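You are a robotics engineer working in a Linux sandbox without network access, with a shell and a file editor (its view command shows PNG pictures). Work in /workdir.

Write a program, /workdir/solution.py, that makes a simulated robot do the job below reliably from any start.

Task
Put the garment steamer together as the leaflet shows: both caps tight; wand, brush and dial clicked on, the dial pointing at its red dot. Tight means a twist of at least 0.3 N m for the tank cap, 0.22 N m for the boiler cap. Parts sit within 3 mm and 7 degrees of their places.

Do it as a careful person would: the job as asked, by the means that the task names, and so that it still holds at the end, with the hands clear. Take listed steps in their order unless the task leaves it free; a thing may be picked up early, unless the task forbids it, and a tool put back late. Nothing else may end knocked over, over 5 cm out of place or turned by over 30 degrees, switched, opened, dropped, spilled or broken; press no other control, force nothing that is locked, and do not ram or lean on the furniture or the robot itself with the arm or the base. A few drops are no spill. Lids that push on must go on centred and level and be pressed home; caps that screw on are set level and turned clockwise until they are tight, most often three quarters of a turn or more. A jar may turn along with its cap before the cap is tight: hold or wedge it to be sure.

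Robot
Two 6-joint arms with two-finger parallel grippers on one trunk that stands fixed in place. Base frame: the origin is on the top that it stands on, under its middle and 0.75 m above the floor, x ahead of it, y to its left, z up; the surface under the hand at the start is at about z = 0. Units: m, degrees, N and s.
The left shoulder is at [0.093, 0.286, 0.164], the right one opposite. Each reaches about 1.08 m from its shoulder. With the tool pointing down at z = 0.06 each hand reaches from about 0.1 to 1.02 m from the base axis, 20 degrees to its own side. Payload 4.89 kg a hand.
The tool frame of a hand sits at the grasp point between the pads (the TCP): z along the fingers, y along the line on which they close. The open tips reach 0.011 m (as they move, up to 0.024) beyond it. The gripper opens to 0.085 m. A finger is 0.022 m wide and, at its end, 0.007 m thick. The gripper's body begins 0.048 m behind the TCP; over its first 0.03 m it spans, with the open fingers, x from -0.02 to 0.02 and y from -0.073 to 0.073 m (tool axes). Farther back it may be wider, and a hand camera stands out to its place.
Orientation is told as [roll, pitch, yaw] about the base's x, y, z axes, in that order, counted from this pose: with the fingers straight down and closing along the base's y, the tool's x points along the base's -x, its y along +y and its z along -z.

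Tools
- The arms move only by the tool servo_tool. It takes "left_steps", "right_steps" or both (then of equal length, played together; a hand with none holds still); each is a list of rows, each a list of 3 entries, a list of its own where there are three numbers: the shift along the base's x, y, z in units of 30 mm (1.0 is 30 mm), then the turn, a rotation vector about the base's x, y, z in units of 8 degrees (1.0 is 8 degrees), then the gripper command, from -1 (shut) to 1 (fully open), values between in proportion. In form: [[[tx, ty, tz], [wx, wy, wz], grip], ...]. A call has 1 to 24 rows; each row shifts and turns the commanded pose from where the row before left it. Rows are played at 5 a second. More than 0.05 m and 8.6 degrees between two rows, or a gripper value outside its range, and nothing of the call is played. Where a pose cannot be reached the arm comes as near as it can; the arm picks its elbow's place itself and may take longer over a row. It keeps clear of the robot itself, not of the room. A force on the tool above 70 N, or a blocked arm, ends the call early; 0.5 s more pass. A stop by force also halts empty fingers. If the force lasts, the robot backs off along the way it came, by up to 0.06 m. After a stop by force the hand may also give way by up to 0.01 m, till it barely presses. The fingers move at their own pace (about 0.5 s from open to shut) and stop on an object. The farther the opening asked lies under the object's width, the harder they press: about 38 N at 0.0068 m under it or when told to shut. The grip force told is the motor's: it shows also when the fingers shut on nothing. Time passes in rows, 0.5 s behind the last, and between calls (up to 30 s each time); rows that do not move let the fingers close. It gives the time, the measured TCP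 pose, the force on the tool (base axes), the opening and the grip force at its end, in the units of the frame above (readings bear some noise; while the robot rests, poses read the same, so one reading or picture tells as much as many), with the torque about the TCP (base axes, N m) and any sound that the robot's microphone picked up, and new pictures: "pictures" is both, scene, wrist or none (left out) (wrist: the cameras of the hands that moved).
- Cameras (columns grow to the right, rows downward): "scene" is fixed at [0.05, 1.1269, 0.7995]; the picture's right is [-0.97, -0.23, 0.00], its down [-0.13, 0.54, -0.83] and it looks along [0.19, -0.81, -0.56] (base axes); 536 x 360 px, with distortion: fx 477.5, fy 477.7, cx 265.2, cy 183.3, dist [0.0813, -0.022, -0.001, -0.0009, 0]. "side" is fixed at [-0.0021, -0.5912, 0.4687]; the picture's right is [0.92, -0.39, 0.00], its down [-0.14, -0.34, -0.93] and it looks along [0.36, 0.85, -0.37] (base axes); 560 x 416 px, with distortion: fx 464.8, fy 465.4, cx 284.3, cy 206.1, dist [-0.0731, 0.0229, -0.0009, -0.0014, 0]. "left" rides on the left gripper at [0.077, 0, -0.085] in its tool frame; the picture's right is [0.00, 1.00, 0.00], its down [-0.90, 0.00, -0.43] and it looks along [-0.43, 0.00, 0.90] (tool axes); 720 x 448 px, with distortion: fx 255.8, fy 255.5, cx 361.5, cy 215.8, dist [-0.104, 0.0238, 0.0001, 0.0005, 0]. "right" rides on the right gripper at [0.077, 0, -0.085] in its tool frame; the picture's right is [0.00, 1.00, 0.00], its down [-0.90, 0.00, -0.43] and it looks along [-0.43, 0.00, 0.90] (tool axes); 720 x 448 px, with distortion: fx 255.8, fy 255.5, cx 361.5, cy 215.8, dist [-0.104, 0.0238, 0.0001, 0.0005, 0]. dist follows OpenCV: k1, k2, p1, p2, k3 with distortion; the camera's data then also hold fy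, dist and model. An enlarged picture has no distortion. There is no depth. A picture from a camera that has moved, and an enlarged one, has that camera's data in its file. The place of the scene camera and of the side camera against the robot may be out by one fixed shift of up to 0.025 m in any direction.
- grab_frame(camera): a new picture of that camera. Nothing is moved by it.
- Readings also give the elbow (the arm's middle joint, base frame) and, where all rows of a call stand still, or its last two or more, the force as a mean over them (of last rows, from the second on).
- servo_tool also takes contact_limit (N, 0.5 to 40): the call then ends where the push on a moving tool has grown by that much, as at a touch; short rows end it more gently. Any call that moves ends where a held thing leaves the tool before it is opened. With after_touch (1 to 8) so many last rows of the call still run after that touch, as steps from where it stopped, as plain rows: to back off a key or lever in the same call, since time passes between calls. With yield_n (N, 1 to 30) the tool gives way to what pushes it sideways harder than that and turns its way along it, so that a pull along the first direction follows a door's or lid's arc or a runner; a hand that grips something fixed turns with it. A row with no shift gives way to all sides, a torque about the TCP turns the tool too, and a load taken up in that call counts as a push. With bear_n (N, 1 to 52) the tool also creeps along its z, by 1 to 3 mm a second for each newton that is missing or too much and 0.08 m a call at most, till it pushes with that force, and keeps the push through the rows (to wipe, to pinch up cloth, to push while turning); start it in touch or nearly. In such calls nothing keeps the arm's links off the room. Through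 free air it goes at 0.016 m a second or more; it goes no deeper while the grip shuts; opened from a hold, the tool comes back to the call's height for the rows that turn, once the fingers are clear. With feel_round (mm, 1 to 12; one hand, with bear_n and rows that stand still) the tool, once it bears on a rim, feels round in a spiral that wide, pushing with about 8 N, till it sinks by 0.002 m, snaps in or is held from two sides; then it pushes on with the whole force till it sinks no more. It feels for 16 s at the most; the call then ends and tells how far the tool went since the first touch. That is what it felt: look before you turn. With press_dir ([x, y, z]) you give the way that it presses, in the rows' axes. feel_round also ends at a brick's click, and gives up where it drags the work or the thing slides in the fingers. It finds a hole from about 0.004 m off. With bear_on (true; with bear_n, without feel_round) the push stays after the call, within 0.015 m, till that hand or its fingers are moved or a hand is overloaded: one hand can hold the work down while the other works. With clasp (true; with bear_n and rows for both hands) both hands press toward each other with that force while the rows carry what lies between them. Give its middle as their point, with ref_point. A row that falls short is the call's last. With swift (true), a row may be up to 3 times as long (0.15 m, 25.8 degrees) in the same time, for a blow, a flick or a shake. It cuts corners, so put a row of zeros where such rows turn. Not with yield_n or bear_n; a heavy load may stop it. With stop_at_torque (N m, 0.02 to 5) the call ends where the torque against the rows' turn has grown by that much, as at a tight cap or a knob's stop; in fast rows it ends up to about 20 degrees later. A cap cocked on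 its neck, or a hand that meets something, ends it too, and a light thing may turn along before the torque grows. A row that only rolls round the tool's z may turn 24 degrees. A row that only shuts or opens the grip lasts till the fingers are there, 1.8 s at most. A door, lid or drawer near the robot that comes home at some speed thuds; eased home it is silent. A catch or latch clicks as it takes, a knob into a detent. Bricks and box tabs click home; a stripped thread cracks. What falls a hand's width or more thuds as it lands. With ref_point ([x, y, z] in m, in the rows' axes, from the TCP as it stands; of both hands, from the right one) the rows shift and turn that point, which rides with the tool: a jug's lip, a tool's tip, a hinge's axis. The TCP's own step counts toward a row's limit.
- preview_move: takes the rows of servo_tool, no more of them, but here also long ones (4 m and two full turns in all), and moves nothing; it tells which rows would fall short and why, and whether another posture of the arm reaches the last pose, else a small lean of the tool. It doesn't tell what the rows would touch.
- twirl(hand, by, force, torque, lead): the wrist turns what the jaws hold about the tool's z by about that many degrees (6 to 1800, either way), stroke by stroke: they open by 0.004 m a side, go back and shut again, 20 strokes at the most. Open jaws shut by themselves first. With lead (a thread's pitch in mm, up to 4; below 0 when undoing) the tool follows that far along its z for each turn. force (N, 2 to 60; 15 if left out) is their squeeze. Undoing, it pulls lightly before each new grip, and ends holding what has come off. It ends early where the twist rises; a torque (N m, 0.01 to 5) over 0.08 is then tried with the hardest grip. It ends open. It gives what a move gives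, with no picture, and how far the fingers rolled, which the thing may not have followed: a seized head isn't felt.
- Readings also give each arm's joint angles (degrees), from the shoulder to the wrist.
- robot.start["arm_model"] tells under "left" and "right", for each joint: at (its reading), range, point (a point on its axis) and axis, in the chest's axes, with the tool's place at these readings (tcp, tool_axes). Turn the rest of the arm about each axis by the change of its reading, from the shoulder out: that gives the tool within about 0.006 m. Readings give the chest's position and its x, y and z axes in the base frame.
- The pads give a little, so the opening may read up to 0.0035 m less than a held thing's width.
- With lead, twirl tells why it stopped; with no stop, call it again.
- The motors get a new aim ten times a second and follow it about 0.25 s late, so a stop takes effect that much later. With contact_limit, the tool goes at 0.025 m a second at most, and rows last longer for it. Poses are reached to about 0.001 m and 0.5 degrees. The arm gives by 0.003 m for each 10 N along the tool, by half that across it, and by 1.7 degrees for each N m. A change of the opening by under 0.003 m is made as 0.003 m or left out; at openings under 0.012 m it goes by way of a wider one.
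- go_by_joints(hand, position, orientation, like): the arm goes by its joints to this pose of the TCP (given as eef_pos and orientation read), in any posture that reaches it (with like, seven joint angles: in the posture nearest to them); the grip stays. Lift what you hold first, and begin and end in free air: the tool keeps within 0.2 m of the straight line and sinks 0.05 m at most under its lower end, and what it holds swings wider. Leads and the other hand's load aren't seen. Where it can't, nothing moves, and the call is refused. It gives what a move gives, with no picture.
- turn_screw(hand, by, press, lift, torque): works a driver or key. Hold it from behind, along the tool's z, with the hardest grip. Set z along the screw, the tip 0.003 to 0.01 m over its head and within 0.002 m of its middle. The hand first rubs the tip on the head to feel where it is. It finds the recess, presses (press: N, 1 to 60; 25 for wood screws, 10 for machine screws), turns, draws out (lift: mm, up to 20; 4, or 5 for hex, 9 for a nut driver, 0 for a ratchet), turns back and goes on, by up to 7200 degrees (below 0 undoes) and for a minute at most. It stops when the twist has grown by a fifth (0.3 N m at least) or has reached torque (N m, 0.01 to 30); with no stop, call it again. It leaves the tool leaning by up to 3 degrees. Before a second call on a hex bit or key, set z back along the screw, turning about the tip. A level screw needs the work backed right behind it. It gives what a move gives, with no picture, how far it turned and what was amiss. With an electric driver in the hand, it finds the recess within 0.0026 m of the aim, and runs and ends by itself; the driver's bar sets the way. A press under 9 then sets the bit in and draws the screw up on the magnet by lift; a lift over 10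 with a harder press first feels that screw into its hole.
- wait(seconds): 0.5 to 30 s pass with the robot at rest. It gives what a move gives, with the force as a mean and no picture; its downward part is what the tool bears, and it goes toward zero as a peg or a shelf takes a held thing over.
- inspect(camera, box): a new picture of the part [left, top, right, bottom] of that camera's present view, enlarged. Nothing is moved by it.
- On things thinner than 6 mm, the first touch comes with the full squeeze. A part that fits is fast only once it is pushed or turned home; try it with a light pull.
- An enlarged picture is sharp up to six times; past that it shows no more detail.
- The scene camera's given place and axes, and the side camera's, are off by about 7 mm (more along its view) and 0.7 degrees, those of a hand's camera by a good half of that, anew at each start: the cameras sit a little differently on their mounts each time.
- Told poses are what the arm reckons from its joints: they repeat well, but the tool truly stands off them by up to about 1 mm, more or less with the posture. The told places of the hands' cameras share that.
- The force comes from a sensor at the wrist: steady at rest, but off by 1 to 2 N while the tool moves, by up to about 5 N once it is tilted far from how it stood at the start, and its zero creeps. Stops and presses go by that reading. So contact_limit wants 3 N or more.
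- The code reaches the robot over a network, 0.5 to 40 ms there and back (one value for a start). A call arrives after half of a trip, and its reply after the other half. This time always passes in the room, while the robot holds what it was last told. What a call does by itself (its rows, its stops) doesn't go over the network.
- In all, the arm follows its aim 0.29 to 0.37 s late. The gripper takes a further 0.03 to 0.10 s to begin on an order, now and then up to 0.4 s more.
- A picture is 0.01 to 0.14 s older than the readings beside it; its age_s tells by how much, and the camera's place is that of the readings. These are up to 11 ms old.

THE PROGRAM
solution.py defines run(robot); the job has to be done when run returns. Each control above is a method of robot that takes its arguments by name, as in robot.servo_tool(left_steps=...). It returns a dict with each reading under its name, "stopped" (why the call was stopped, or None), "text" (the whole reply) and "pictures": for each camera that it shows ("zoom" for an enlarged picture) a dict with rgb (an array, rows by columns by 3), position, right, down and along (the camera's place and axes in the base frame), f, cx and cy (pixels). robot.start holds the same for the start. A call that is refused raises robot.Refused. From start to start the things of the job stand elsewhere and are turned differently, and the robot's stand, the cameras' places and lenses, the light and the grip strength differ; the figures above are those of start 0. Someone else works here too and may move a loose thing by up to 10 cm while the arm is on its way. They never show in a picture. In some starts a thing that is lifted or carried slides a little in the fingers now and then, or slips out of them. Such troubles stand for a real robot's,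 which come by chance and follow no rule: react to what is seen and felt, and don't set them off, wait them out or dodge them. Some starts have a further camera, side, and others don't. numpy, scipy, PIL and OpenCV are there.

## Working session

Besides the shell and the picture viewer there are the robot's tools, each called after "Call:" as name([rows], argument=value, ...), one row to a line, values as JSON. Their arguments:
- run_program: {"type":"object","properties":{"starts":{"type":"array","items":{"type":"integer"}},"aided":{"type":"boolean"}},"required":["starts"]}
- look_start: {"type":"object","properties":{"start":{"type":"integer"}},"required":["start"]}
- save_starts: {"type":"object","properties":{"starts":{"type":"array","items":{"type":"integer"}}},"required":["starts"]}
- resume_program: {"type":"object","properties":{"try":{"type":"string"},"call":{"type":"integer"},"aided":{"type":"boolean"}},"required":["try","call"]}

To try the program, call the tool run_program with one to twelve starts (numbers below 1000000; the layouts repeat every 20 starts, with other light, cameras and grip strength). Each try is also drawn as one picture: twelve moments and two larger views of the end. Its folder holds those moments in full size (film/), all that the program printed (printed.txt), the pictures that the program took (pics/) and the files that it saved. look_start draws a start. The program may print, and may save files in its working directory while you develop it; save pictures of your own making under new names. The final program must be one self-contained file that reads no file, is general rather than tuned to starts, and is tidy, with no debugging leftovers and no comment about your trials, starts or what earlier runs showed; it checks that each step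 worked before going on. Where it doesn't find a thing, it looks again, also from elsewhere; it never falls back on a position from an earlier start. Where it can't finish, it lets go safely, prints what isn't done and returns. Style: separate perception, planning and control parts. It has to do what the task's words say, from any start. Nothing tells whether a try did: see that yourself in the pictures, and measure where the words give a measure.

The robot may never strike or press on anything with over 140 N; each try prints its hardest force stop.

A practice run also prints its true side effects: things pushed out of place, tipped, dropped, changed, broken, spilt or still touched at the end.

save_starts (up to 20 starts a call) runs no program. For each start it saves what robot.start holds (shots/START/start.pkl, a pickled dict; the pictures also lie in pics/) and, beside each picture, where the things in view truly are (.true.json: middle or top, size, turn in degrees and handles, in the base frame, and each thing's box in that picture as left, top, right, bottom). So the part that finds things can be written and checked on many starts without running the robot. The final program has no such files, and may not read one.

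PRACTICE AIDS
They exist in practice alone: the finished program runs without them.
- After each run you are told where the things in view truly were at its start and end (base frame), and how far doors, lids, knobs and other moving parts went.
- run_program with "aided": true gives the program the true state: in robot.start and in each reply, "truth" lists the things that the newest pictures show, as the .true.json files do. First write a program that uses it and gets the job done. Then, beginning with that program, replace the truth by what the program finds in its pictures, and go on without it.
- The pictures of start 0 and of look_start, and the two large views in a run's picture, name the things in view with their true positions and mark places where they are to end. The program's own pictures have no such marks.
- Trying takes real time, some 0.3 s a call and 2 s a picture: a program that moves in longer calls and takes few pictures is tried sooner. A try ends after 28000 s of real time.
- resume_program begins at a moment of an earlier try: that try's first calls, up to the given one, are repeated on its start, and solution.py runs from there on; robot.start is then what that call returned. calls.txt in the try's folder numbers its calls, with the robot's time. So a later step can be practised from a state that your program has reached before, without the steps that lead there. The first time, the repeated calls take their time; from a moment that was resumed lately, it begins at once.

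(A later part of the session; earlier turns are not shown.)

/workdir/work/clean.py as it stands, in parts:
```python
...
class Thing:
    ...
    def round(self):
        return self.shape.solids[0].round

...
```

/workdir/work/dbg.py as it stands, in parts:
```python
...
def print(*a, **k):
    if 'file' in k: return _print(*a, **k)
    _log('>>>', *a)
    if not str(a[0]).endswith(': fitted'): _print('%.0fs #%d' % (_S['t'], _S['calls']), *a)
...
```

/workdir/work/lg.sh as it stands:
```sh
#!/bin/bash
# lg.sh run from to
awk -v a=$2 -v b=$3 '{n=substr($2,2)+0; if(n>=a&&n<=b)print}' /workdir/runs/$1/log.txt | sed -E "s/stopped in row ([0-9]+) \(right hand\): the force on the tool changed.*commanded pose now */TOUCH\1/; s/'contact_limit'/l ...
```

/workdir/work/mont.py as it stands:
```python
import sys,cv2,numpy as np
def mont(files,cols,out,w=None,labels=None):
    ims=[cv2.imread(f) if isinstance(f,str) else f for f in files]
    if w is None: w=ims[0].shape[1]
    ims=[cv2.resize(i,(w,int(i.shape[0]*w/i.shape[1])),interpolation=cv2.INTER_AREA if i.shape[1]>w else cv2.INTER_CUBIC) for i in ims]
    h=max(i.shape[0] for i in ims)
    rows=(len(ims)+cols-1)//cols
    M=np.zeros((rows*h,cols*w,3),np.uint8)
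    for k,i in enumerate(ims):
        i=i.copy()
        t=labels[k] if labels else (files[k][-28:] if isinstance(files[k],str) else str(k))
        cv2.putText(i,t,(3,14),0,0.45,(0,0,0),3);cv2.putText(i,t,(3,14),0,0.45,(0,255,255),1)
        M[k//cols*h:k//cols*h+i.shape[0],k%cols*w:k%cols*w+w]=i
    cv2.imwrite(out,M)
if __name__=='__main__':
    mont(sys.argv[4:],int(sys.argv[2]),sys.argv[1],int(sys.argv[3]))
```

```bash
cd /workdir/work; ./lg.sh ../runs/044_start141 58 135 230 2>/dev/null || cat lg.sh
```

```text
 92.4 #58 confirm seal ring True (221.7 -82.4 3.4 yaw 0.0 tilt 0.0) [0.87,0.71] o11 
 94.0 #59 . servo 4 {lim: 6} [222.0,-82.7,28.7] [0.2,0.1,165.1] F [0.3,-0.3,0.3] Tz 0.0 gap 53.6 0.1 
 95.1 #60 . servo 1 [222.1,-82.8,28.7] [0.1,-0.4,165.1] F [0.2,-0.3,0.1] Tz -0.01 gap 47.5 0.0 
 96.1 #61 . servo 1 [222.1,-82.8,28.6] [0.1,-0.4,165.1] F [0.0,-0.3,0.4] Tz -0.01 gap 41.5 0.0 
 97.0 #62 . servo 1 [222.2,-82.9,29.3] [0.1,-0.4,165.1] F [-0.5,-0.1,1.2] Tz 0.0 gap 37.2 1.7 
 98.1 #63 . servo 1 [222.1,-82.9,29.7] [0.1,-0.4,165.1] F [-0.7,0.0,1.3] Tz 0.0 gap 30.4 1.5 
 99.2 #64 . servo 1 [222.1,-82.8,29.7] [0.1,-0.4,165.1] F [-0.5,-0.5,1.7] Tz -0.01 gap 26.0 3.5 
 101.0 #65 . servo 6 {lim: 10} [222.0,-82.7,54.0] [0.1,-0.4,165.1] F [-0.1,0.0,-0.8] Tz -0.01 gap 25.6 3.8 
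 102.7 #66 . servo 4 [221.9,-82.3,132.6] [0.1,-0.3,165.1] F [0.2,-0.3,-1.1] Tz -0.01 gap 26.0 3.4 
 105.0 #67 . servo 8 [243.6,80.2,133.2] [0.4,-0.3,-143.7] F [0.2,-0.3,-0.1] Tz 0.0 gap 25.6 3.4 
 105.0 #69 load seal ring 0.59 moved [2.0,-0.8,0.0] rot [-0.0,-0.0,0.0] depth 5.9 (244.5 81.6 106.9 yaw 51.3 tilt 0.4) o12 
 105.0 #69 host base True (321.8 105.5 0.4 yaw 71.4 tilt 0.0) [0.86] o13 
 107.2 #70 . servo 4 [304.4,124.0,132.9] [0.0,-0.7,-143.8] F [-0.3,-0.3,-1.2] Tz 0.0 gap 25.6 3.3 
 108.0 #71 . servo 1 [304.6,124.1,123.3] [0.0,-0.6,-143.8] F [-0.2,-0.2,-0.4] Tz 0.01 gap 25.6 3.2 
 108.0 #72 load seal ring 0.67 moved [0.1,0.2,-0.0] rot [-0.0,-0.0,0.0] depth 5.9 (305.4 125.5 97.0 yaw 51.2 tilt 0.2) o14 
 108.0 #73 host base True (322.0 105.4 0.2 yaw 71.4 tilt 0.0) [0.85,0.84] o15 
 110.3 #74 . servo 3 {lim: 5} [304.4,124.0,116.9] [0.0,-0.6,-143.8] F [-0.2,-0.2,-0.6] Tz 0.02 gap 25.6 2.7 
 112.2 #75 . servo 15 {lim: 5} [304.3,125.0,104.8] [-0.2,-0.6,-143.8] F [-0.9,1.0,1.0] Tz 0.04 gap 24.8 0.2 stopped in row 5 (right hand): the held thing left the tool; the commanded pose is now the measured one
 112.2 #75 >>> seal ring: stopped in row 5 (right hand): the held thing left the tool; the commanded pose is now the measured one
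 114.6 #76 . servo 9 {lim: 10} [304.3,125.0,144.0] [0.0,-0.6,-143.8] F [-0.3,0.1,-0.5] Tz 0.0 gap 24.4 0.1 
 116.2 #77 . servo 4 [304.3,124.8,279.8] [-0.1,-0.5,-143.8] F [-0.1,0.2,-1.1] Tz 0.0 gap 24.4 0.0 
 121.7 #78 . servo 24 [300.0,247.3,279.6] [0.0,0.2,20.8] F [-0.2,-0.6,-0.5] Tz 0.01 gap 24.4 0.0 
 123.0 #79 . servo 3 [299.4,260.4,278.8] [0.0,0.2,0.1] F [-0.3,-0.5,-0.3] Tz 0.01 gap 24.4 0.0 
 124.5 #81 . servo 4 [399.5,260.1,280.2] [0.0,0.3,0.1] F [-0.6,0.1,-0.6] Tz 0.01 gap 24.4 0.1 
 126.2 #83 . servo 5 [399.8,80.4,280.0] [0.2,0.2,0.1] F [-0.2,0.1,-0.9] Tz 0.0 gap 24.4 0.0 
 127.8 #85 . servo 4 [299.2,79.7,279.5] [-0.1,-0.3,-0.2] F [0.0,0.3,-0.5] Tz 0.0 gap 24.4 0.1 
 129.5 #87 . servo 5 [299.7,-99.9,280.1] [0.2,0.1,-0.1] F [-0.1,0.1,-0.3] Tz -0.01 gap 24.4 0.1 
 131.0 #89 . servo 4 [400.5,-100.4,280.0] [0.0,0.2,-0.1] F [-0.1,-0.5,-0.8] Tz -0.01 gap 24.4 0.0 
 131.0 #90 survey 16 missing: []
 131.0 #90 found seal ring (305.4 125.4 65.8 yaw 10.3 tilt 25.6) 0.67
 164.3 #91 . servo 13 [308.8,181.3,280.0] [-0.3,0.0,86.7] F [-0.4,-0.1,-0.2] Tz 0.0 gap 24.4 0.2 
 165.8 #92 . servo 4 [308.6,181.0,143.1] [-0.2,0.0,86.6] F [0.2,-0.6,0.0] Tz 0.0 gap 24.4 0.0 
 165.8 #93 confirm seal ring True (305.3 125.9 65.1 yaw 10.3 tilt 25.6) [0.77] o17 [0.3,15.0,25.6,0.0]
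 167.2 #94 . servo 1 [308.7,181.0,143.3] [0.2,-0.2,86.6] F [0.1,-0.3,-0.3] Tz 0.01 gap 53.6 0.1 
 168.9 #95 . servo 5 [305.0,107.7,143.5] [0.6,-25.7,86.4] F [0.1,-1.2,-2.4] Tz 0.05 gap 53.6 0.0 
 169.8 #96 . servo 1 [305.2,107.4,104.9] [0.7,-25.5,86.4] F [-0.4,-1.9,-1.3] Tz 0.03 gap 53.6 0.0 
 169.8 #97 confirm seal ring True (305.5 125.8 65.9 yaw 7.8 tilt 25.6) [0.76,0.69] o18 [0.1,15.7,25.6,0.0]
 171.5 #98 . servo 4 {lim: 6} [304.5,114.7,89.1] [0.8,-25.5,84.1] F [0.3,-1.9,-1.3] Tz 0.09 gap 53.6 0.0 
 172.6 #99 . servo 1 [304.9,114.6,89.2] [0.7,-25.5,84.1] F [2.1,-2.7,-1.1] Tz 0.06 gap 41.5 30.1 
 174.7 #100 . servo 6 {lim: 10} [304.3,115.1,113.6] [0.8,-25.5,84.1] F [0.0,-1.3,-2.2] Tz 0.03 gap 25.6 0.1 stopped in row 6 (right hand): the held thing left the tool; the commanded pose is now the measured one
 174.7 #100 >>> seal ring: stopped in row 6 (right hand): the held thing left the tool; the commanded pose is now the measured one
 177.1 #101 . servo 9 {lim: 10} [303.6,98.1,149.4] [0.8,-25.5,84.1] F [-0.1,-1.6,-2.5] Tz 0.02 gap 25.6 0.1 
 178.7 #102 . servo 4 [303.7,97.8,279.9] [0.8,-25.5,84.1] F [-0.1,-1.3,-2.5] Tz 0.03 gap 25.6 0.0 
 181.8 #103 . servo 12 [300.6,259.7,279.2] [0.0,-0.1,0.0] F [-0.2,-0.6,-0.4] Tz 0.02 gap 25.6 0.1 
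 183.3 #105 . servo 4 [400.5,260.1,280.0] [0.1,-0.1,0.1] F [-0.3,-0.4,-0.3] Tz 0.0 gap 25.6 0.1 
 185.1 #107 . servo 5 [399.9,79.5,279.9] [0.1,0.1,0.2] F [0.1,-0.1,-0.4] Tz 0.01 gap 25.6 0.0 
 186.8 #109 . servo 4 [300.4,79.5,279.8] [-0.1,0.1,-0.1] F [0.2,-0.3,-0.4] Tz 0.01 gap 25.6 0.1 
 188.6 #111 . servo 5 [300.3,-100.4,279.5] [0.2,0.0,-0.1] F [0.1,-0.4,-0.2] Tz 0.0 gap 25.6 0.0 
 190.1 #113 . servo 4 [400.5,-100.3,280.2] [0.0,0.1,-0.1] F [-0.5,-0.1,-0.1] Tz 0.01 gap 25.6 0.0 
 190.1 #114 survey 19 missing: []
 190.1 #114 found seal ring (305.1 126.4 67.6 yaw -159.1 tilt 35.0) 0.66
 223.4 #115 . servo 13 [301.9,185.8,280.1] [0.0,-0.2,92.8] F [0.1,-0.6,-0.3] Tz 0.04 gap 25.6 0.0 
 224.9 #116 . servo 4 [301.9,185.4,144.8] [0.0,-0.1,92.8] F [0.1,-0.4,0.2] Tz 0.02 gap 25.2 0.0 
 224.9 #117 confirm seal ring True (305.1 127.0 66.2 yaw -158.3 tilt 35.0) [0.74] o20 [1.4,16.0,35.0,0.0]
 226.2 #118 . servo 1 [301.8,185.4,145.0] [0.0,-0.1,92.8] F [0.1,-0.1,0.3] Tz 0.02 gap 53.2 0.0 
 228.1 #119 . servo 6 [296.1,151.2,145.3] [-10.5,33.4,93.6] F [-0.5,2.5,2.6] Tz -0.08 gap 53.2 0.0 
 229.0 #120 . servo 1 [295.7,150.0,102.5] [-10.2,34.0,93.7] F [0.1,2.5,2.3] Tz -0.12 gap 53.2 0.0 
 229.0 #121 confirm seal ring True (305.1 126.8 66.7 yaw -158.5 tilt 35.0) [0.71,0.76] o21 [1.2,16.6,35.0,0.0]
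 230.8 #122 . servo 4 {lim: 6} [299.7,140.5,87.2] [-10.2,33.9,93.7] F [-0.6,2.1,3.0] Tz -0.07 gap 53.2 0.1 
 231.8 #123 . servo 1 [299.8,140.6,87.4] [-10.2,33.9,93.2] F [0.0,2.7,3.4] Tz -0.09 gap 40.8 29.6 
 233.7 #124 . servo 6 {lim: 10} [299.8,140.5,112.3] [-10.2,33.8,93.2] F [-0.4,1.8,2.0] Tz -0.08 gap 26.4 3.0 
 234.8 #125 . servo 1 [299.8,140.2,132.5] [-10.2,33.8,93.3] F [-0.7,2.1,1.5] Tz -0.07 gap 26.4 3.0 
 236.7 #126 . servo 6 [310.5,202.1,132.1] [-0.3,0.2,86.6] F [-0.5,-0.2,-0.2] Tz 0.0 gap 26.4 3.5 
 236.7 #128 load seal ring 0.64 moved [0.1,-0.2,0.0] rot [-0.0,0.0,0.0] depth 6.7 (310.9 201.7 106.7 yaw -168.4 tilt 0.3) o22 
 236.7 #128 host base True (321.8 105.5 0.0 yaw 71.4 tilt 0.0) [0.84] o23 
 238.9 #129 . servo 4 [305.0,126.4,131.9] [-0.1,0.3,86.1] F [0.0,-0.3,-0.4] Tz 0.0 gap 26.4 2.5 
 239.8 #130 . servo 1 [305.1,126.3,122.5] [-0.1,0.5,86.1] F [-0.7,0.0,-0.1] Tz 0.02 gap 26.4 2.8 
 239.8 #131 load seal ring 0.65 moved [0.0,-0.1,0.0] rot [-0.0,0.0,0.0] depth 6.7 (305.4 125.8 97.1 yaw -168.9 tilt 0.2) o24 
 239.8 #132 host base True (321.9 105.5 0.1 yaw 71.4 tilt 0.0) [0.84,0.8] o25 
 242.0 #133 . servo 3 {lim: 5} [305.2,126.4,115.7] [-0.1,0.4,86.1] F [-0.6,0.1,-0.1] Tz 0.02 gap 26.4 3.4 
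 243.6 #134 . servo 15 {lim: 5} [305.2,125.9,106.6] [-0.1,0.5,86.1] F [-0.2,-0.3,1.0] Tz 0.02 gap 25.2 0.1 stopped in row 5 (right hand): the held thing left the tool; the commanded pose is now the measured one
 243.6 #134 >>> seal ring: stopped in row 5 (right hand): the held thing left the tool; the commanded pose is now the measured one
 246.1 #135 . servo 9 {lim: 10} [305.1,125.5,146.5] [-0.1,0.4,86.1] F [-0.3,-0.4,-0.6] Tz 0.0 gap 25.2 0.1 
```

View /workdir/runs/044_start141/film.png

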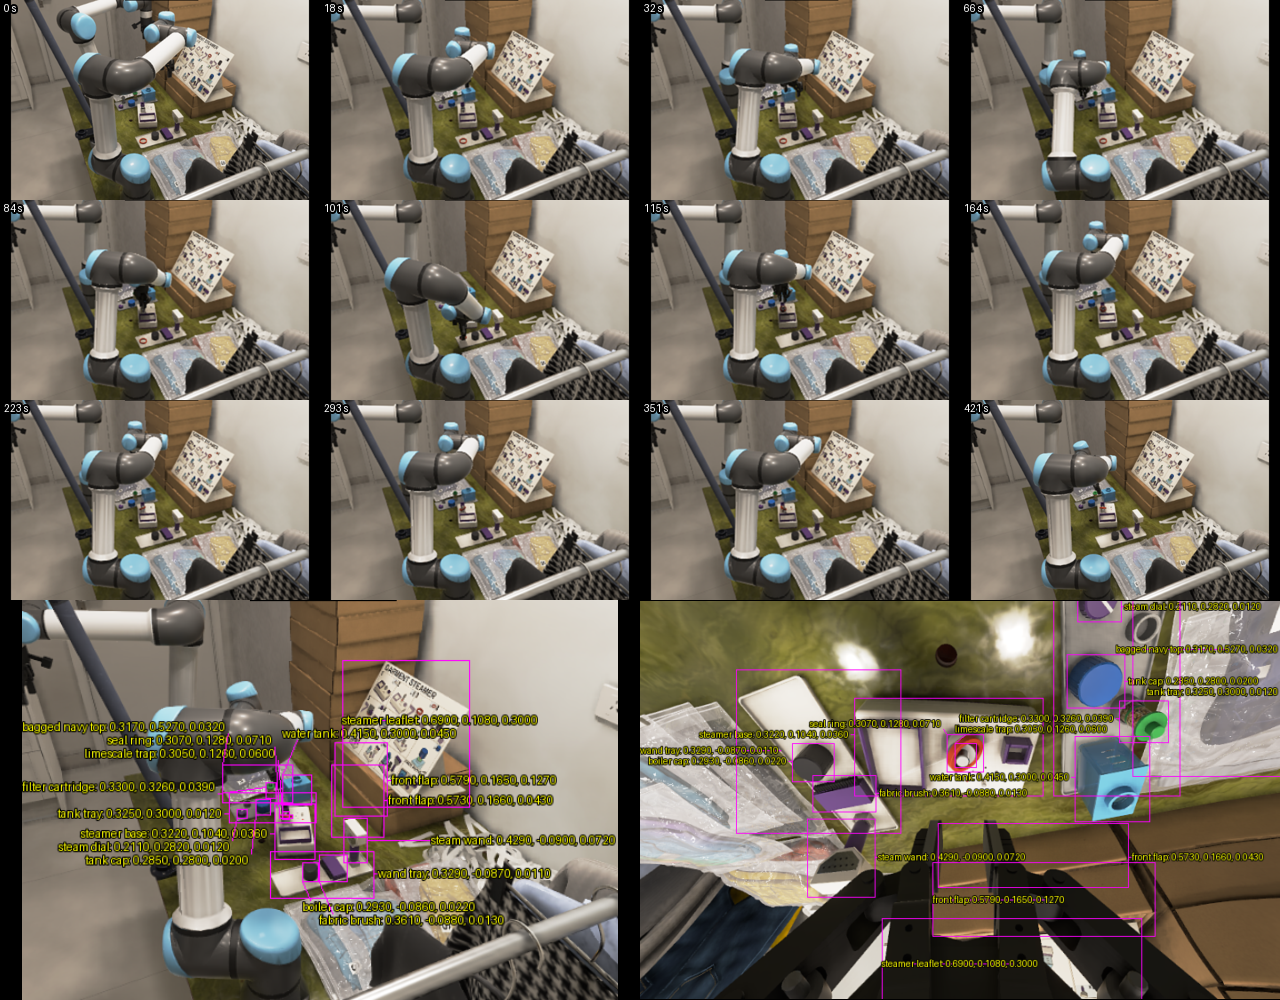

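```bash
cd /workdir/work; for s in 131 132 133 134 135 137 139 140 142 136; do echo == $s; awk '/confirm seal ring/{c++} c>=2{print} /seal ring: fitted/{exit}' ../runs/044_start$s/log.txt | grep -v host | tail -8 | sed 's/{.contact_limit.: /{lim /; s/, /,/g' | cut -c1-200 | head -7 | grep -v "servo 1  \[.*\] F.*gap 2[0-9]"; done
```

```text
== 131
 107.3 #73 load seal ring 0.64 moved [-0.1,-0.3,-0.0] rot [0.0,-0.0,-0.0] depth 5.6 (189.5 -9.8 97.7 yaw 32.9 tilt 0.0) o14 
 109.4 #75     . servo 3 {lim 5} [189.6,-11.4,117.1] [0.0,0.1,-162.1] F [-0.6,0.4,-1.0] Tz 0.01 gap 25.9 3.6 
 113.3 #76     . servo 15 {lim 5} [189.0,-11.6,74.9] [0.0,0.1,-162.1] F [0.0,0.0,0.8] Tz -0.01 gap 40.5 35.8 stopped in row 15 (right hand): the force on the tool changed by as much as was asked; the 
 114.4 #77     . servo 1  [188.9,-11.6,74.9] [0.0,0.1,-162.1] F [-0.1,0.1,0.5] Tz 0.0 gap 53.7 0.1 
 115.5 #78     . servo 2  [189.1,-11.3,94.5] [0.0,0.2,-162.1] F [0.2,-0.3,-0.4] Tz -0.01 gap 53.7 0.0 
 115.5 #79 confirm seal ring True (188.8 -11.0 49.1 yaw 172.7 tilt 0.0) [0.86] o17  [0.5,-0.9,0.0,0.0]
== 132
 109.0 #72 load seal ring 0.7 moved [-0.5,0.2,0.0] rot [-0.0,-0.0,-0.0] depth 5.7 (289.2 67.0 97.8 yaw 8.7 tilt 0.1) o14 
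 111.0 #74     . servo 3 {lim 5} [288.4,66.6,117.0] [0.1,-0.1,53.7] F [-0.1,0.3,0.0] Tz 0.02 gap 25.1 4.4 
 114.7 #75     . servo 15 {lim 5} [288.7,66.4,74.5] [0.1,-0.2,53.7] F [-0.2,0.1,2.3] Tz 0.03 gap 41.8 34.6 
 115.8 #76     . servo 1  [288.7,66.5,73.4] [0.1,-0.2,53.7] F [0.2,0.2,0.1] Tz 0.01 gap 53.6 0.0 
 116.8 #77     . servo 2  [288.6,66.1,93.1] [0.1,-0.2,53.7] F [-0.2,-0.1,-0.5] Tz -0.01 gap 53.6 0.0 
 116.8 #78 confirm seal ring True (289.0 66.8 49.0 yaw -101.2 tilt 0.0) [0.81] o17  [0.8,-0.9,0.0,0.0]
== 133
 108.4 #73 load seal ring 0.7 moved [0.3,-0.2,0.0] rot [0.0,-0.0,-0.0] depth 8.0 (178.2 63.3 97.3 yaw 2.7 tilt 0.1) o14 
 110.3 #75     . servo 3 {lim 5} [177.7,62.9,115.8] [0.0,1.8,-147.3] F [0.4,-0.1,0.4] Tz 0.02 gap 25.2 4.0 
 114.2 #76     . servo 15 {lim 5} [177.1,62.8,74.4] [0.0,1.8,-147.3] F [0.2,-0.4,0.9] Tz 0.01 gap 42.0 33.9 stopped in row 15 (right hand): the force on the tool changed by as much as was asked; the c
 115.3 #77     . servo 1  [177.1,62.7,74.3] [0.0,1.8,-147.3] F [0.1,-0.1,0.9] Tz 0.01 gap 53.6 0.0 
 116.4 #78     . servo 2  [177.2,62.1,97.0] [0.0,1.8,-147.3] F [0.4,-0.2,0.2] Tz -0.01 gap 53.6 0.0 
 116.4 #79 confirm seal ring True (177.0 63.2 49.1 yaw 172.6 tilt 0.0) [0.79] o17  [0.8,-1.3,0.0,0.0]
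== 134
 105.7 #72 load seal ring 0.63 moved [-0.1,0.5,-0.0] rot [0.0,-0.0,0.0] depth 6.2 (242.1 117.9 97.5 yaw 53.5 tilt 0.2) o14 
 107.8 #74     . servo 3 {lim 5} [241.6,119.1,116.4] [0.2,0.2,-141.5] F [-0.3,0.2,-0.3] Tz 0.01 gap 24.8 4.4 
 111.8 #75     . servo 15 {lim 5} [241.5,119.7,74.5] [-0.2,-0.2,-141.5] F [0.3,0.1,0.8] Tz -0.01 gap 40.3 31.2 stopped in row 15 (right hand): the force on the tool changed by as much as was asked; th
 112.8 #76     . servo 1  [241.5,119.7,74.5] [-0.2,-0.2,-141.5] F [0.6,0.1,0.4] Tz 0.0 gap 52.9 0.1 
 113.8 #77     . servo 2  [241.4,119.2,94.6] [-0.2,-0.1,-141.5] F [0.0,-0.3,-0.3] Tz -0.01 gap 52.9 0.1 
 113.8 #78 confirm seal ring True (241.2 118.4 49.0 yaw 73.6 tilt 0.0) [0.84] o17  [0.9,-1.2,0.0,0.0]
== 135
 107.3 #71 load seal ring 0.66 moved [0.0,-0.2,0.0] rot [0.0,0.0,0.0] depth 6.2 (263.9 58.0 97.5 yaw 3.3 tilt 0.1) o14 
 109.3 #73     . servo 3 {lim 5} [263.7,57.2,116.5] [0.1,-0.2,-146.7] F [0.6,-0.2,0.3] Tz 0.0 gap 24.1 6.1 
 113.0 #74     . servo 15 {lim 5} [263.8,57.2,73.6] [0.0,-0.2,-146.2] F [0.1,-0.6,3.5] Tz -0.01 gap 42.0 36.0 
 114.1 #75     . servo 1  [263.6,57.2,72.7] [0.0,-0.2,-146.2] F [0.4,-0.1,1.1] Tz 0.0 gap 52.8 0.1 
 115.2 #76     . servo 2  [263.8,56.9,92.7] [0.0,-0.1,-146.2] F [0.5,-0.1,-0.3] Tz -0.01 gap 52.8 0.0 
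 115.2 #77 confirm seal ring True (263.6 57.5 49.4 yaw -166.5 tilt 0.0) [0.78] o17  [0.5,-1.3,0.0,0.0]
== 137
 103.1 #71 load seal ring 0.62 moved [0.3,-0.0,0.0] rot [0.0,-0.0,0.0] depth 5.9 (245.9 11.3 97.4 yaw 13.1 tilt 0.1) o14 
 105.3 #73     . servo 3 {lim 5} [244.6,11.5,116.6] [-0.1,-0.1,-151.9] F [0.7,-0.3,0.2] Tz 0.02 gap 24.8 3.8 
 109.2 #74     . servo 15 {lim 5} [245.2,11.6,74.6] [0.0,0.0,-151.9] F [1.0,-0.7,0.1] Tz 0.02 gap 40.3 36.1 stopped in row 15 (right hand): the force on the tool changed by as much as was asked; the c
 110.3 #75     . servo 1  [245.2,11.6,74.5] [0.0,0.0,-151.9] F [1.0,-0.5,-0.5] Tz 0.02 gap 53.6 0.1 
 111.4 #76     . servo 2  [245.1,11.3,95.0] [0.0,0.0,-151.9] F [1.0,-0.1,-0.8] Tz -0.02 gap 53.6 0.0 
 111.4 #77 confirm seal ring True (245.2 11.3 49.3 yaw 173.1 tilt 0.0) [0.82] o17  [0.5,-1.1,0.0,0.0]
== 139
 105.8 #73 load seal ring 0.63 moved [0.2,-0.0,0.0] rot [0.0,0.0,-0.0] depth 5.7 (295.2 94.6 97.4 yaw -16.0 tilt 0.2) o14 
 107.9 #75     . servo 3 {lim 5} [294.9,94.1,116.8] [0.2,-0.1,-166.0] F [-0.2,0.3,0.9] Tz 0.03 gap 25.2 4.9 
 111.6 #76     . servo 15 {lim 5} [294.5,93.6,73.7] [0.2,-0.1,-166.0] F [0.1,-0.2,1.5] Tz 0.02 gap 42.1 33.6 
 112.6 #77     . servo 1  [294.5,93.6,73.7] [0.2,-0.1,-166.0] F [0.3,-0.2,0.7] Tz 0.03 gap 52.9 0.2 
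 113.6 #78     . servo 2  [294.8,93.8,93.2] [0.2,-0.1,-166.0] F [0.0,-0.2,0.3] Tz 0.0 gap 52.9 0.1 
 113.6 #79 confirm seal ring True (294.5 94.4 48.8 yaw 153.8 tilt 0.0) [0.73] o17  [0.7,-1.2,0.0,0.0]
== 140
 110.0 #73 load seal ring 0.71 moved [0.5,0.3,0.0] rot [-0.0,-0.0,0.0] depth 5.8 (298.9 69.8 97.5 yaw -11.1 tilt 0.3) o14 
 112.3 #75     . servo 3 {lim 5} [299.0,70.5,116.3] [0.2,0.1,-161.1] F [0.8,-0.3,0.2] Tz 0.01 gap 25.1 4.3 
 116.1 #76     . servo 15 {lim 5} [298.9,70.9,74.2] [0.1,0.0,-161.1] F [-0.6,-0.8,4.6] Tz 0.03 gap 41.9 31.9 
 117.2 #77     . servo 1  [298.8,70.6,72.7] [0.1,0.0,-161.1] F [0.6,0.6,1.0] Tz 0.01 gap 52.8 0.1 
 118.3 #78     . servo 2  [298.6,70.7,92.1] [0.1,0.0,-161.1] F [0.3,0.1,0.4] Tz 0.0 gap 52.8 0.1 
 118.3 #79 confirm seal ring True (298.2 70.6 48.9 yaw 158.9 tilt 0.0) [0.84] o17  [0.3,-1.0,0.0,0.0]
== 142
 106.0 #72 load seal ring 0.65 moved [-0.0,0.3,0.0] rot [-0.0,-0.0,-0.0] depth 5.8 (310.4 87.9 96.9 yaw 21.9 tilt 0.0) o14 
 108.1 #74     . servo 3 {lim 5} [310.5,88.1,116.5] [0.0,0.0,-143.1] F [0.3,0.1,0.4] Tz 0.03 gap 24.5 4.3 
 111.8 #75     . servo 15 {lim 5} [310.3,88.3,74.3] [0.1,0.0,-143.5] F [-0.4,-0.7,4.1] Tz 0.0 gap 40.3 32.7 
 112.8 #76     . servo 1  [310.3,88.4,73.1] [0.1,0.0,-143.5] F [0.3,0.5,0.4] Tz 0.01 gap 52.7 0.0 
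 113.9 #77     . servo 2  [310.1,87.9,93.1] [0.1,0.0,-143.5] F [0.1,0.6,-0.6] Tz 0.0 gap 52.7 0.1 
 113.9 #78 confirm seal ring True (310.5 88.7 49.3 yaw -108.2 tilt 0.0) [0.87] o17  [0.6,-1.1,0.0,0.0]
== 136
 172.6 #102 load seal ring 0.65 moved [0.3,0.3,0.0] rot [0.0,0.0,-0.0] depth 5.5 (257.5 98.1 97.8 yaw 33.8 tilt 0.1) o17 
 175.0 #104     . servo 3 {lim 5} [258.5,97.4,117.1] [0.0,0.1,63.8] F [0.2,0.3,0.2] Tz 0.02 gap 25.2 4.9 
 178.7 #105     . servo 15 {lim 5} [258.3,97.3,74.6] [-0.1,0.2,63.8] F [-0.3,-0.9,3.3] Tz 0.02 gap 42.0 32.6 
 179.9 #106     . servo 1  [258.4,97.5,73.5] [-0.1,0.2,63.8] F [0.0,0.0,0.2] Tz 0.02 gap 52.8 0.1 
 180.9 #107     . servo 2  [258.4,97.5,92.8] [-0.1,0.1,63.8] F [0.4,-0.1,-0.5] Tz -0.02 gap 52.8 0.0 
 180.9 #108 confirm seal ring True (258.0 97.7 49.0 yaw -76.2 tilt 0.0) [0.8] o20  [0.7,-1.3,0.0,0.0]
```

```bash
cd /workdir/work; ./lg.sh ../runs/044_start141 136 208 200 | grep -v "\. servo [0-9]* \[.*gap 2[45].[0-9] 0.[0-9]" ; python3 mont.py /tmp/m.png 3 520 ../runs/044_start141/o014* ../runs/044_start141/o015* ../runs/044_start141/o017* ../runs/044_start141/o018* ../runs/044_start141/o024* ../runs/044_start141/o025*
```

```text
 258.9 #148 survey 26 missing: []
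 258.9 #148 found seal ring (305.5 125.4 65.9 yaw -149.0 tilt 27.8) 0.68
 294.3 #151 confirm seal ring True (305.5 125.8 64.4 yaw -148.6 tilt 27.8) [0.8] o27 [0.0,14.3,27.8,0.0]
 295.7 #152 . servo 1 [278.6,177.8,144.8] [0.2,-0.3,117.3] F [0.2,0.1,0.6] Tz 0.03 gap 53.2 0.1 
 297.4 #153 . servo 5 [290.8,140.4,145.3] [-8.3,26.6,117.5] F [0.1,2.0,2.7] Tz -0.15 gap 53.2 0.0 
 298.3 #154 . servo 1 [290.8,140.5,103.5] [-8.3,26.7,117.5] F [0.4,1.6,2.6] Tz -0.12 gap 53.2 0.0 
 298.3 #155 confirm seal ring True (305.7 125.9 64.7 yaw -148.0 tilt 27.8) [0.74,0.79] o28 [0.3,14.6,27.8,0.0]
 299.9 #156 . servo 4 {lim: 6} [297.7,134.6,87.3] [-8.2,26.6,118.4] F [0.2,1.8,3.2] Tz -0.12 gap 53.2 0.1 
 301.0 #157 . servo 1 [297.2,134.2,87.6] [-8.1,26.7,118.5] F [-2.4,0.8,3.7] Tz -0.15 gap 40.8 29.9 
 303.0 #158 . servo 6 {lim: 10} [297.5,134.0,112.4] [-8.3,26.6,118.4] F [0.4,1.6,2.0] Tz -0.14 gap 25.2 0.0 stopped in row 6 (right hand): the held thing left the tool; the commanded pose is now the m
 303.0 #158 >>> seal ring: stopped in row 6 (right hand): the held thing left the tool; the commanded pose is now the measured one
 305.5 #159 . servo 9 {lim: 10} [283.7,146.8,147.4] [-8.3,26.6,118.4] F [-0.1,1.7,2.2] Tz -0.13 gap 25.2 0.1 
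 319.3 #172 survey 29 missing: []
 319.3 #172 found seal ring (306.8 126.1 67.3 yaw 95.1 tilt 35.0) 0.66
 352.7 #175 confirm seal ring True (307.1 126.3 65.4 yaw 94.3 tilt 35.0) [0.79] o30 [1.7,15.4,35.0,0.0]
 354.1 #176 . servo 1 [366.6,130.9,145.0] [-0.1,0.0,5.1] F [0.0,-0.4,0.5] Tz 0.02 gap 53.2 0.0 
 355.6 #177 . servo 4 [322.7,126.7,144.9] [0.0,16.8,4.3] F [-0.6,-1.0,-1.3] Tz -0.02 gap 53.2 0.1 
 356.5 #178 . servo 1 [322.9,127.3,110.9] [0.0,16.9,4.3] F [-1.6,-0.3,-0.6] Tz 0.02 gap 53.2 0.1 
 356.5 #179 confirm seal ring True (307.2 126.3 65.5 yaw 94.3 tilt 35.0) [0.78,0.76] o31 [1.8,15.4,35.0,0.0]
 358.2 #180 . servo 4 {lim: 6} [317.3,127.1,93.7] [0.0,16.9,4.3] F [-0.9,-0.9,-1.4] Tz 0.0 gap 53.2 0.1 
 359.3 #181 . servo 1 [317.7,126.6,94.2] [-0.1,16.8,4.3] F [-0.4,-3.0,-0.3] Tz 0.05 gap 42.0 29.8 
 361.5 #182 . servo 6 {lim: 10} [317.2,126.8,118.5] [0.0,16.8,4.3] F [-0.8,-0.7,-1.9] Tz -0.01 gap 25.2 0.0 stopped in row 6 (right hand): the held thing left the tool; the commanded pose is now the m
 361.5 #182 >>> seal ring: stopped in row 6 (right hand): the held thing left the tool; the commanded pose is now the measured one
 364.0 #183 . servo 9 {lim: 10} [329.3,127.8,156.9] [0.0,16.9,4.3] F [-0.7,-0.2,-1.7] Tz -0.02 gap 25.2 0.1 
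 375.2 #196 survey 32 missing: []
 375.2 #196 found seal ring (304.3 126.5 67.1 yaw -105.5 tilt 35.0) 0.58
 408.6 #199 confirm seal ring True (304.4 126.8 65.3 yaw -103.1 tilt 35.0) [0.76] o33 [1.4,15.2,35.0,0.0]
 409.9 #200 . servo 1 [357.4,111.6,145.1] [0.2,0.3,-15.7] F [-0.4,-0.1,0.1] Tz 0.01 gap 53.2 0.1 
 411.4 #201 . servo 4 [290.1,130.1,144.6] [0.1,-16.8,-13.2] F [0.4,0.3,1.9] Tz -0.04 gap 53.2 0.0 
 412.2 #202 . servo 1 [290.0,130.1,111.1] [0.0,-16.7,-13.2] F [0.4,0.5,2.1] Tz -0.03 gap 53.2 0.1 
 412.2 #203 confirm seal ring True (304.5 126.8 67.5 yaw -105.4 tilt 35.0) [0.64,0.82] o34 [1.4,17.4,35.0,0.0]
 414.1 #204 . servo 4 {lim: 6} [295.0,128.9,95.8] [0.0,-17.0,-15.2] F [0.1,0.6,2.0] Tz -0.04 gap 53.2 0.1 
 415.2 #205 . servo 1 [294.8,128.7,95.8] [-0.2,-16.9,-15.2] F [-0.8,-2.2,2.7] Tz -0.07 gap 40.4 29.8 
 417.4 #206 . servo 6 {lim: 10} [294.9,129.7,120.9] [0.0,-17.0,-15.2] F [0.1,0.2,1.3] Tz -0.04 gap 25.2 0.0 stopped in row 6 (right hand): the held thing left the tool; the commanded pose is now the m
 417.4 #206 >>> seal ring: stopped in row 6 (right hand): the held thing left the tool; the commanded pose is now the measured one
 419.9 #207 . servo 9 {lim: 10} [283.4,132.4,159.8] [0.0,-17.0,-15.2] F [0.7,0.9,1.0] Tz -0.06 gap 25.2 0.2 
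 419.9 #207 >>> Stopped: gave up on the seal ring
 421.0 #208 >>> Not done: seal ring,boiler cap,dial,water tank,filter,tank cap,wand,brush
```

View /tmp/m.png

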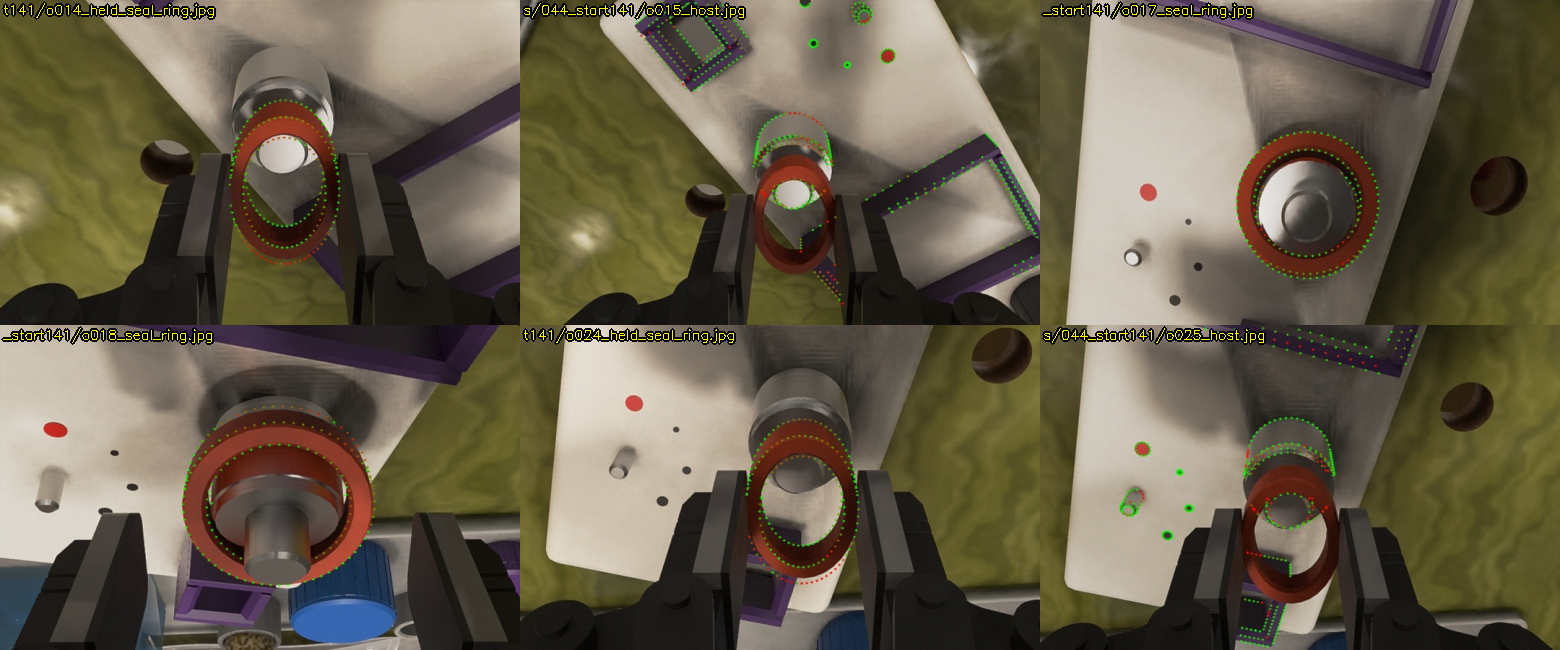

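```bash
cd /workdir/runs; for f in */log.txt; do grep -B1 ">>> seal ring: stopped.*left the tool" $f | grep "servo" | sed "s|^|${f%/log.txt} |" | sed 's/{.contact_limit.: /{lim /; s/, /,/g' | cut -c1-150; done; echo; for f in 03[48]*/log.txt 044*/log.txt; do awk -v f=${f%/log.txt} '/load seal ring/{c++} c==2 && /servo/{print f, $0; exit}' $f | sed 's/.*\(start[0-9]*\).*gap/\1/' | tr '\n' ';'; done
```

```text
016_start21  109.5 #74     . servo 1  [307.0,125.0,124.1] [0.1,1.5,-148.8] F [-0.2,0.2,-0.4] Tz -0.01 gap 30.7 0.1 stopped in row 1 (right hand): the 
018_start38   85.9 #61     . servo 4  [279.2,-50.3,122.2] [-0.2,-0.2,120.0] F [0.8,-0.1,0.4] Tz 0.0 gap 30.8 0.1 stopped in row 4 (right hand): the he
018_start38  117.2 #87     . servo 10  [276.6,-40.4,132.6] [-0.1,-0.3,59.7] F [0.2,-0.1,0.1] Tz 0.02 gap 30.8 0.2 heard: thud | stopped in row 1 (righ
024_start69   89.0 #60     . servo 6 {lim 10} [224.0,-92.0,54.7] [0.1,0.0,164.9] F [0.2,-0.1,-0.8] Tz -0.01 gap 25.9 4.2 stopped in row 6 (right hand)
026_start72  107.6 #63     . servo 10  [322.0,102.9,132.0] [0.1,0.2,53.5] F [0.1,-0.6,-0.3] Tz -0.03 gap 26.0 3.7 stopped in row 9 (right hand): the h
036_start112  135.3 #85     . servo 15 {lim 5} [289.8,64.5,104.6] [-0.5,-0.6,53.7] F [1.4,-0.4,2.0] Tz 0.02 gap 24.4 1.2 stopped in row 6 (right hand)
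038_start119  101.2 #66     . servo 6 {lim 10} [221.4,-84.6,52.0] [0.0,-0.1,-149.7] F [-0.3,0.1,0.0] Tz -0.01 gap 23.9 0.0 stopped in row 6 (right han
044_start136  101.5 #67     . servo 4  [216.5,-99.8,133.0] [0.1,0.3,179.9] F [0.7,-0.9,0.2] Tz 0.0 gap 22.4 0.1 heard: thud | stopped in row 4 (right 
044_start141  112.2 #75     . servo 15 {lim 5} [304.3,125.0,104.8] [-0.2,-0.6,-143.8] F [-0.9,1.0,1.0] Tz 0.04 gap 24.8 0.2 stopped in row 5 (right ha
044_start141  174.7 #100     . servo 6 {lim 10} [304.3,115.1,113.6] [0.8,-25.5,84.1] F [0.0,-1.3,-2.2] Tz 0.03 gap 25.6 0.1 stopped in row 6 (right ha
044_start141  243.6 #134     . servo 15 {lim 5} [305.2,125.9,106.6] [-0.1,0.5,86.1] F [-0.2,-0.3,1.0] Tz 0.02 gap 25.2 0.1 stopped in row 5 (right han
044_start141  303.0 #158     . servo 6 {lim 10} [297.5,134.0,112.4] [-8.3,26.6,118.4] F [0.4,1.6,2.0] Tz -0.14 gap 25.2 0.0 stopped in row 6 (right ha
044_start141  361.5 #182     . servo 6 {lim 10} [317.2,126.8,118.5] [0.0,16.8,4.3] F [-0.8,-0.7,-1.9] Tz -0.01 gap 25.2 0.0 stopped in row 6 (right ha
044_start141  417.4 #206     . servo 6 {lim 10} [294.9,129.7,120.9] [0.0,-17.0,-15.2] F [0.1,0.2,1.3] Tz -0.04 gap 25.2 0.0 stopped in row 6 (right ha

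start107 22.9 6.3 ;start108 26.0 3.3 ;start109 24.3 5.4 ;start110 26.0 3.5 ;start111 23.6 5.6 ;start112 25.7 4.1 ;start113 24.8 4.7 ;start114 26.0 3.1 ;start115 24.9 3.8 ;start116 25.2 3.5 ;start117 25.7 3.8 ;start119 25.6 4.7 ;start120 24.0 5.9 ;start121 25.7 4.1 ;start122 24.7 5.3 ;start123 25.5 4.2 ;start124 25.6 4.2 ;start125 25.4 4.4 ;start126 24.4 5.0 ;start127 23.9 5.7 ;start128 24.8 5.0 ;start129 25.3 3.9 ;start130 23.2 5.9 ;start131 25.9 3.6 ;start132 25.1 4.4 ;start133 25.2 4.0 ;start134 24.8 4.4 ;start135 24.1 6.1 ;start136 25.2 4.9 ;start137 24.8 3.8 ;start139 25.2 4.9 ;start140 25.1 4.3 ;start141 25.6 2.7 ;start142 24.5 4.3 ;
```

```bash
cd /workdir; sed -n '72,77p' runs/044_start141/calls.txt | cut -c1-200; sed -n '73,78p' runs/044_start131/calls.txt | cut -c1-200; cat > solution.py <<'E'
import numpy as np, cv2
def run(robot):
    g=2*25/85-1
    def show(r,tag):
        t={x['name']:x for x in r.get('truth',[])}.get('seal ring')
        print(tag,np.round(np.array(r['right_eef_pos'])*1e3,1).tolist(),'gap %.1f'%(r['right_finger_gap']*1e3),r['right_gripper_force'],r['right_ft_force'],(r['stopped'] or '')[-70:-45], (t['centre'],t['tilt']) if t else '')
    for i in range(14):
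        r=robot.servo_tool(right_steps=[[[0,0,-2/30],[0,0,0],g]])
        z=robot.inspect(camera='right',box=[290,150,430,290])
        r['truth']=z.get('truth',[]);show(r,i)
E
```

```text
72 108.1 s inspect
73 108.3 s inspect
74 110.3 s servo_tool
75 112.2 s servo_tool
76 114.6 s servo_tool
77 116.2 s servo_tool
73 107.3 s inspect
74 107.6 s inspect
75 109.4 s servo_tool
76 113.3 s servo_tool
77 114.4 s servo_tool
78 115.5 s servo_tool
```

Call:
resume_program(try="044_start141", call=74, aided=true)

```text
start 141: the program ran to its end; ended at 123 s after 28 calls; force stops 0; side effects: steamer seal is still touched; picture: runs/045_start141/film.png
truly, at the start (base frame, m): steamer base middle [0.322, 0.104, 0.036], turned 71.0 degrees; limescale trap middle [0.245, 0.328, 0.032], turned -90.0 degrees; seal ring middle [0.221, -0.084, 0.008], turned -92.0 degrees; water tank middle [0.415, 0.3, 0.045], turned -90.0 degrees; filter cartridge middle [0.33, 0.326, 0.039], turned -90.0 degrees; boiler cap middle [0.293, -0.086, 0.022], turned -92.0 degrees; steam dial middle [0.211, 0.282, 0.012], turned -140.0 degrees; tank cap middle [0.285, 0.28, 0.02], turned -90.0 degrees; steam wand middle [0.429, -0.09, 0.072], turned -92.0 degrees; fabric brush middle [0.361, -0.088, 0.013], turned -92.0 degrees; front flap middle [0.575, 0.523, 0.379], turned to 0.0 degrees (shut 0.0, open 90.0); front flap middle [0.57, 0.533, 0.295], turned to 0.0 degrees (shut 0.0, open 90.0); front flap middle [0.569, 0.506, 0.462], turned to 0.0 degrees (shut 0.0, open 90.0); front flap middle [0.572, 0.537, 0.211], turned to 0.0 degrees (shut 0.0, open 90.0); front flap middle [0.569, 0.498, 0.546], turned to 0.0 degrees (shut 0.0, open 90.0); mailer box lid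 middle [0.718, 0.533, 0.334], turned to -0.0 degrees (shut 0.0, open 112.0)
truly, at the end (base frame, m): steamer base middle [0.322, 0.104, 0.036], turned 71.0 degrees; limescale trap middle [0.305, 0.123, 0.059], turned -98.0 degrees; seal ring middle [0.304, 0.12, 0.071], turned -41.0 degrees; water tank middle [0.415, 0.3, 0.045], turned -90.0 degrees; filter cartridge middle [0.33, 0.326, 0.039], turned -90.0 degrees; boiler cap middle [0.293, -0.086, 0.022], turned -92.0 degrees; steam dial middle [0.211, 0.282, 0.012], turned -140.0 degrees; tank cap middle [0.285, 0.28, 0.02], turned -90.0 degrees; steam wand middle [0.429, -0.09, 0.072], turned -92.0 degrees; fabric brush middle [0.361, -0.088, 0.013], turned -92.0 degrees; tank tray middle [0.325, 0.3, 0.012], turned -90.0 degrees; wand tray middle [0.329, -0.087, 0.011], turned -92.0 degrees; front flap middle [0.573, 0.166, 0.043], turned to 0.0 degrees (shut 0.0, open 90.0); front flap middle [0.579, 0.165, 0.127], turned to 0.0 degrees (shut 0.0, open 90.0); steamer leaflet middle [0.69, 0.108, 0.3], turned -90.0 degrees; bagged navy top middle [0.317, 0.527, 0.032], turned -88.0 degrees
truly, parts that move: front flap turns from 0 (shut) to 90 (open) degrees: 0 at the start, 0 to 0 on the way, 0 at the end; front flap turns from 0 (shut) to 90 (open) degrees: 0 at the start, 0 to 0 on the way, 0 at the end; front flap turns from 0 (shut) to 90 (open) degrees: 0 at the start, 0 to 0 on the way, 0 at the end; front flap turns from 0 (shut) to 90 (open) degrees: 0 at the start, 0 to 0 on the way, 0 at the end; front flap turns from 0 (shut) to 90 (open) degrees: 0 at the start, 0 to 0 on the way, 0 at the end; mailer box lid turns from 0 (shut) to 112 (open) degrees: -0 at the start, -0 to -0 on the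 way, -0 at the end; front flap turns from 0 (shut) to 90 (open) degrees: 0 at the start, 0 to 0 on the way, 0 at the end; front flap turns from 0 (shut) to 90 (open) degrees: 0 at the start, 0 to 0 on the way, 0 at the end
0 [304.5, 124.0, 114.7] gap 25.6 3.4 [-0.2, -0.1, -0.4]  ([0.305, 0.123, 0.09], 0)
1 [304.6, 124.0, 112.7] gap 25.6 3.7 [-0.3, -0.2, -0.6]  ([0.305, 0.123, 0.088], 0)
2 [304.5, 124.1, 110.6] gap 24.4 0.1 [-0.4, -0.4, -0.1] e held thing left the too ([0.304, 0.12, 0.072], 37)
3 [304.4, 124.1, 108.7] gap 24.4 0.0 [-0.1, 0.0, 0.3]  ([0.304, 0.12, 0.07], 38)
4 [304.5, 124.3, 107.9] gap 24.8 0.3 [-0.8, 0.5, 2.9]  ([0.304, 0.121, 0.071], 36)
5 [304.3, 124.8, 106.5] gap 24.8 1.0 [-0.5, 1.9, 4.2]  ([0.304, 0.12, 0.071], 33)
6 [304.3, 124.7, 106.0] gap 25.2 2.8 [-1.8, 2.3, 8.4]  ([0.304, 0.12, 0.071], 32)
7 [304.2, 124.8, 105.8] gap 25.2 2.4 [-2.6, 1.9, 11.4]  ([0.304, 0.12, 0.071], 32)
8 [304.3, 124.8, 105.7] gap 25.2 2.4 [-3.4, 0.6, 16.1]  ([0.304, 0.12, 0.071], 32)
9 [304.3, 125.3, 105.5] gap 25.6 3.0 [-4.0, -0.4, 21.0]  ([0.304, 0.12, 0.072], 29)
10 [304.6, 125.6, 105.4] gap 26.4 5.8 [-5.1, -1.7, 24.9]  ([0.304, 0.12, 0.072], 28)
11 [303.7, 126.4, 105.1] gap 27.1 6.7 [-7.6, -0.8, 28.9]  ([0.304, 0.12, 0.071], 29)
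12 [303.5, 126.7, 104.8] gap 27.6 8.4 [-8.2, 0.4, 31.5]  ([0.304, 0.12, 0.071], 29)
13 [303.4, 126.8, 104.7] gap 28.1 9.4 [-9.0, -0.6, 36.4]  ([0.304, 0.12, 0.071], 29)
```

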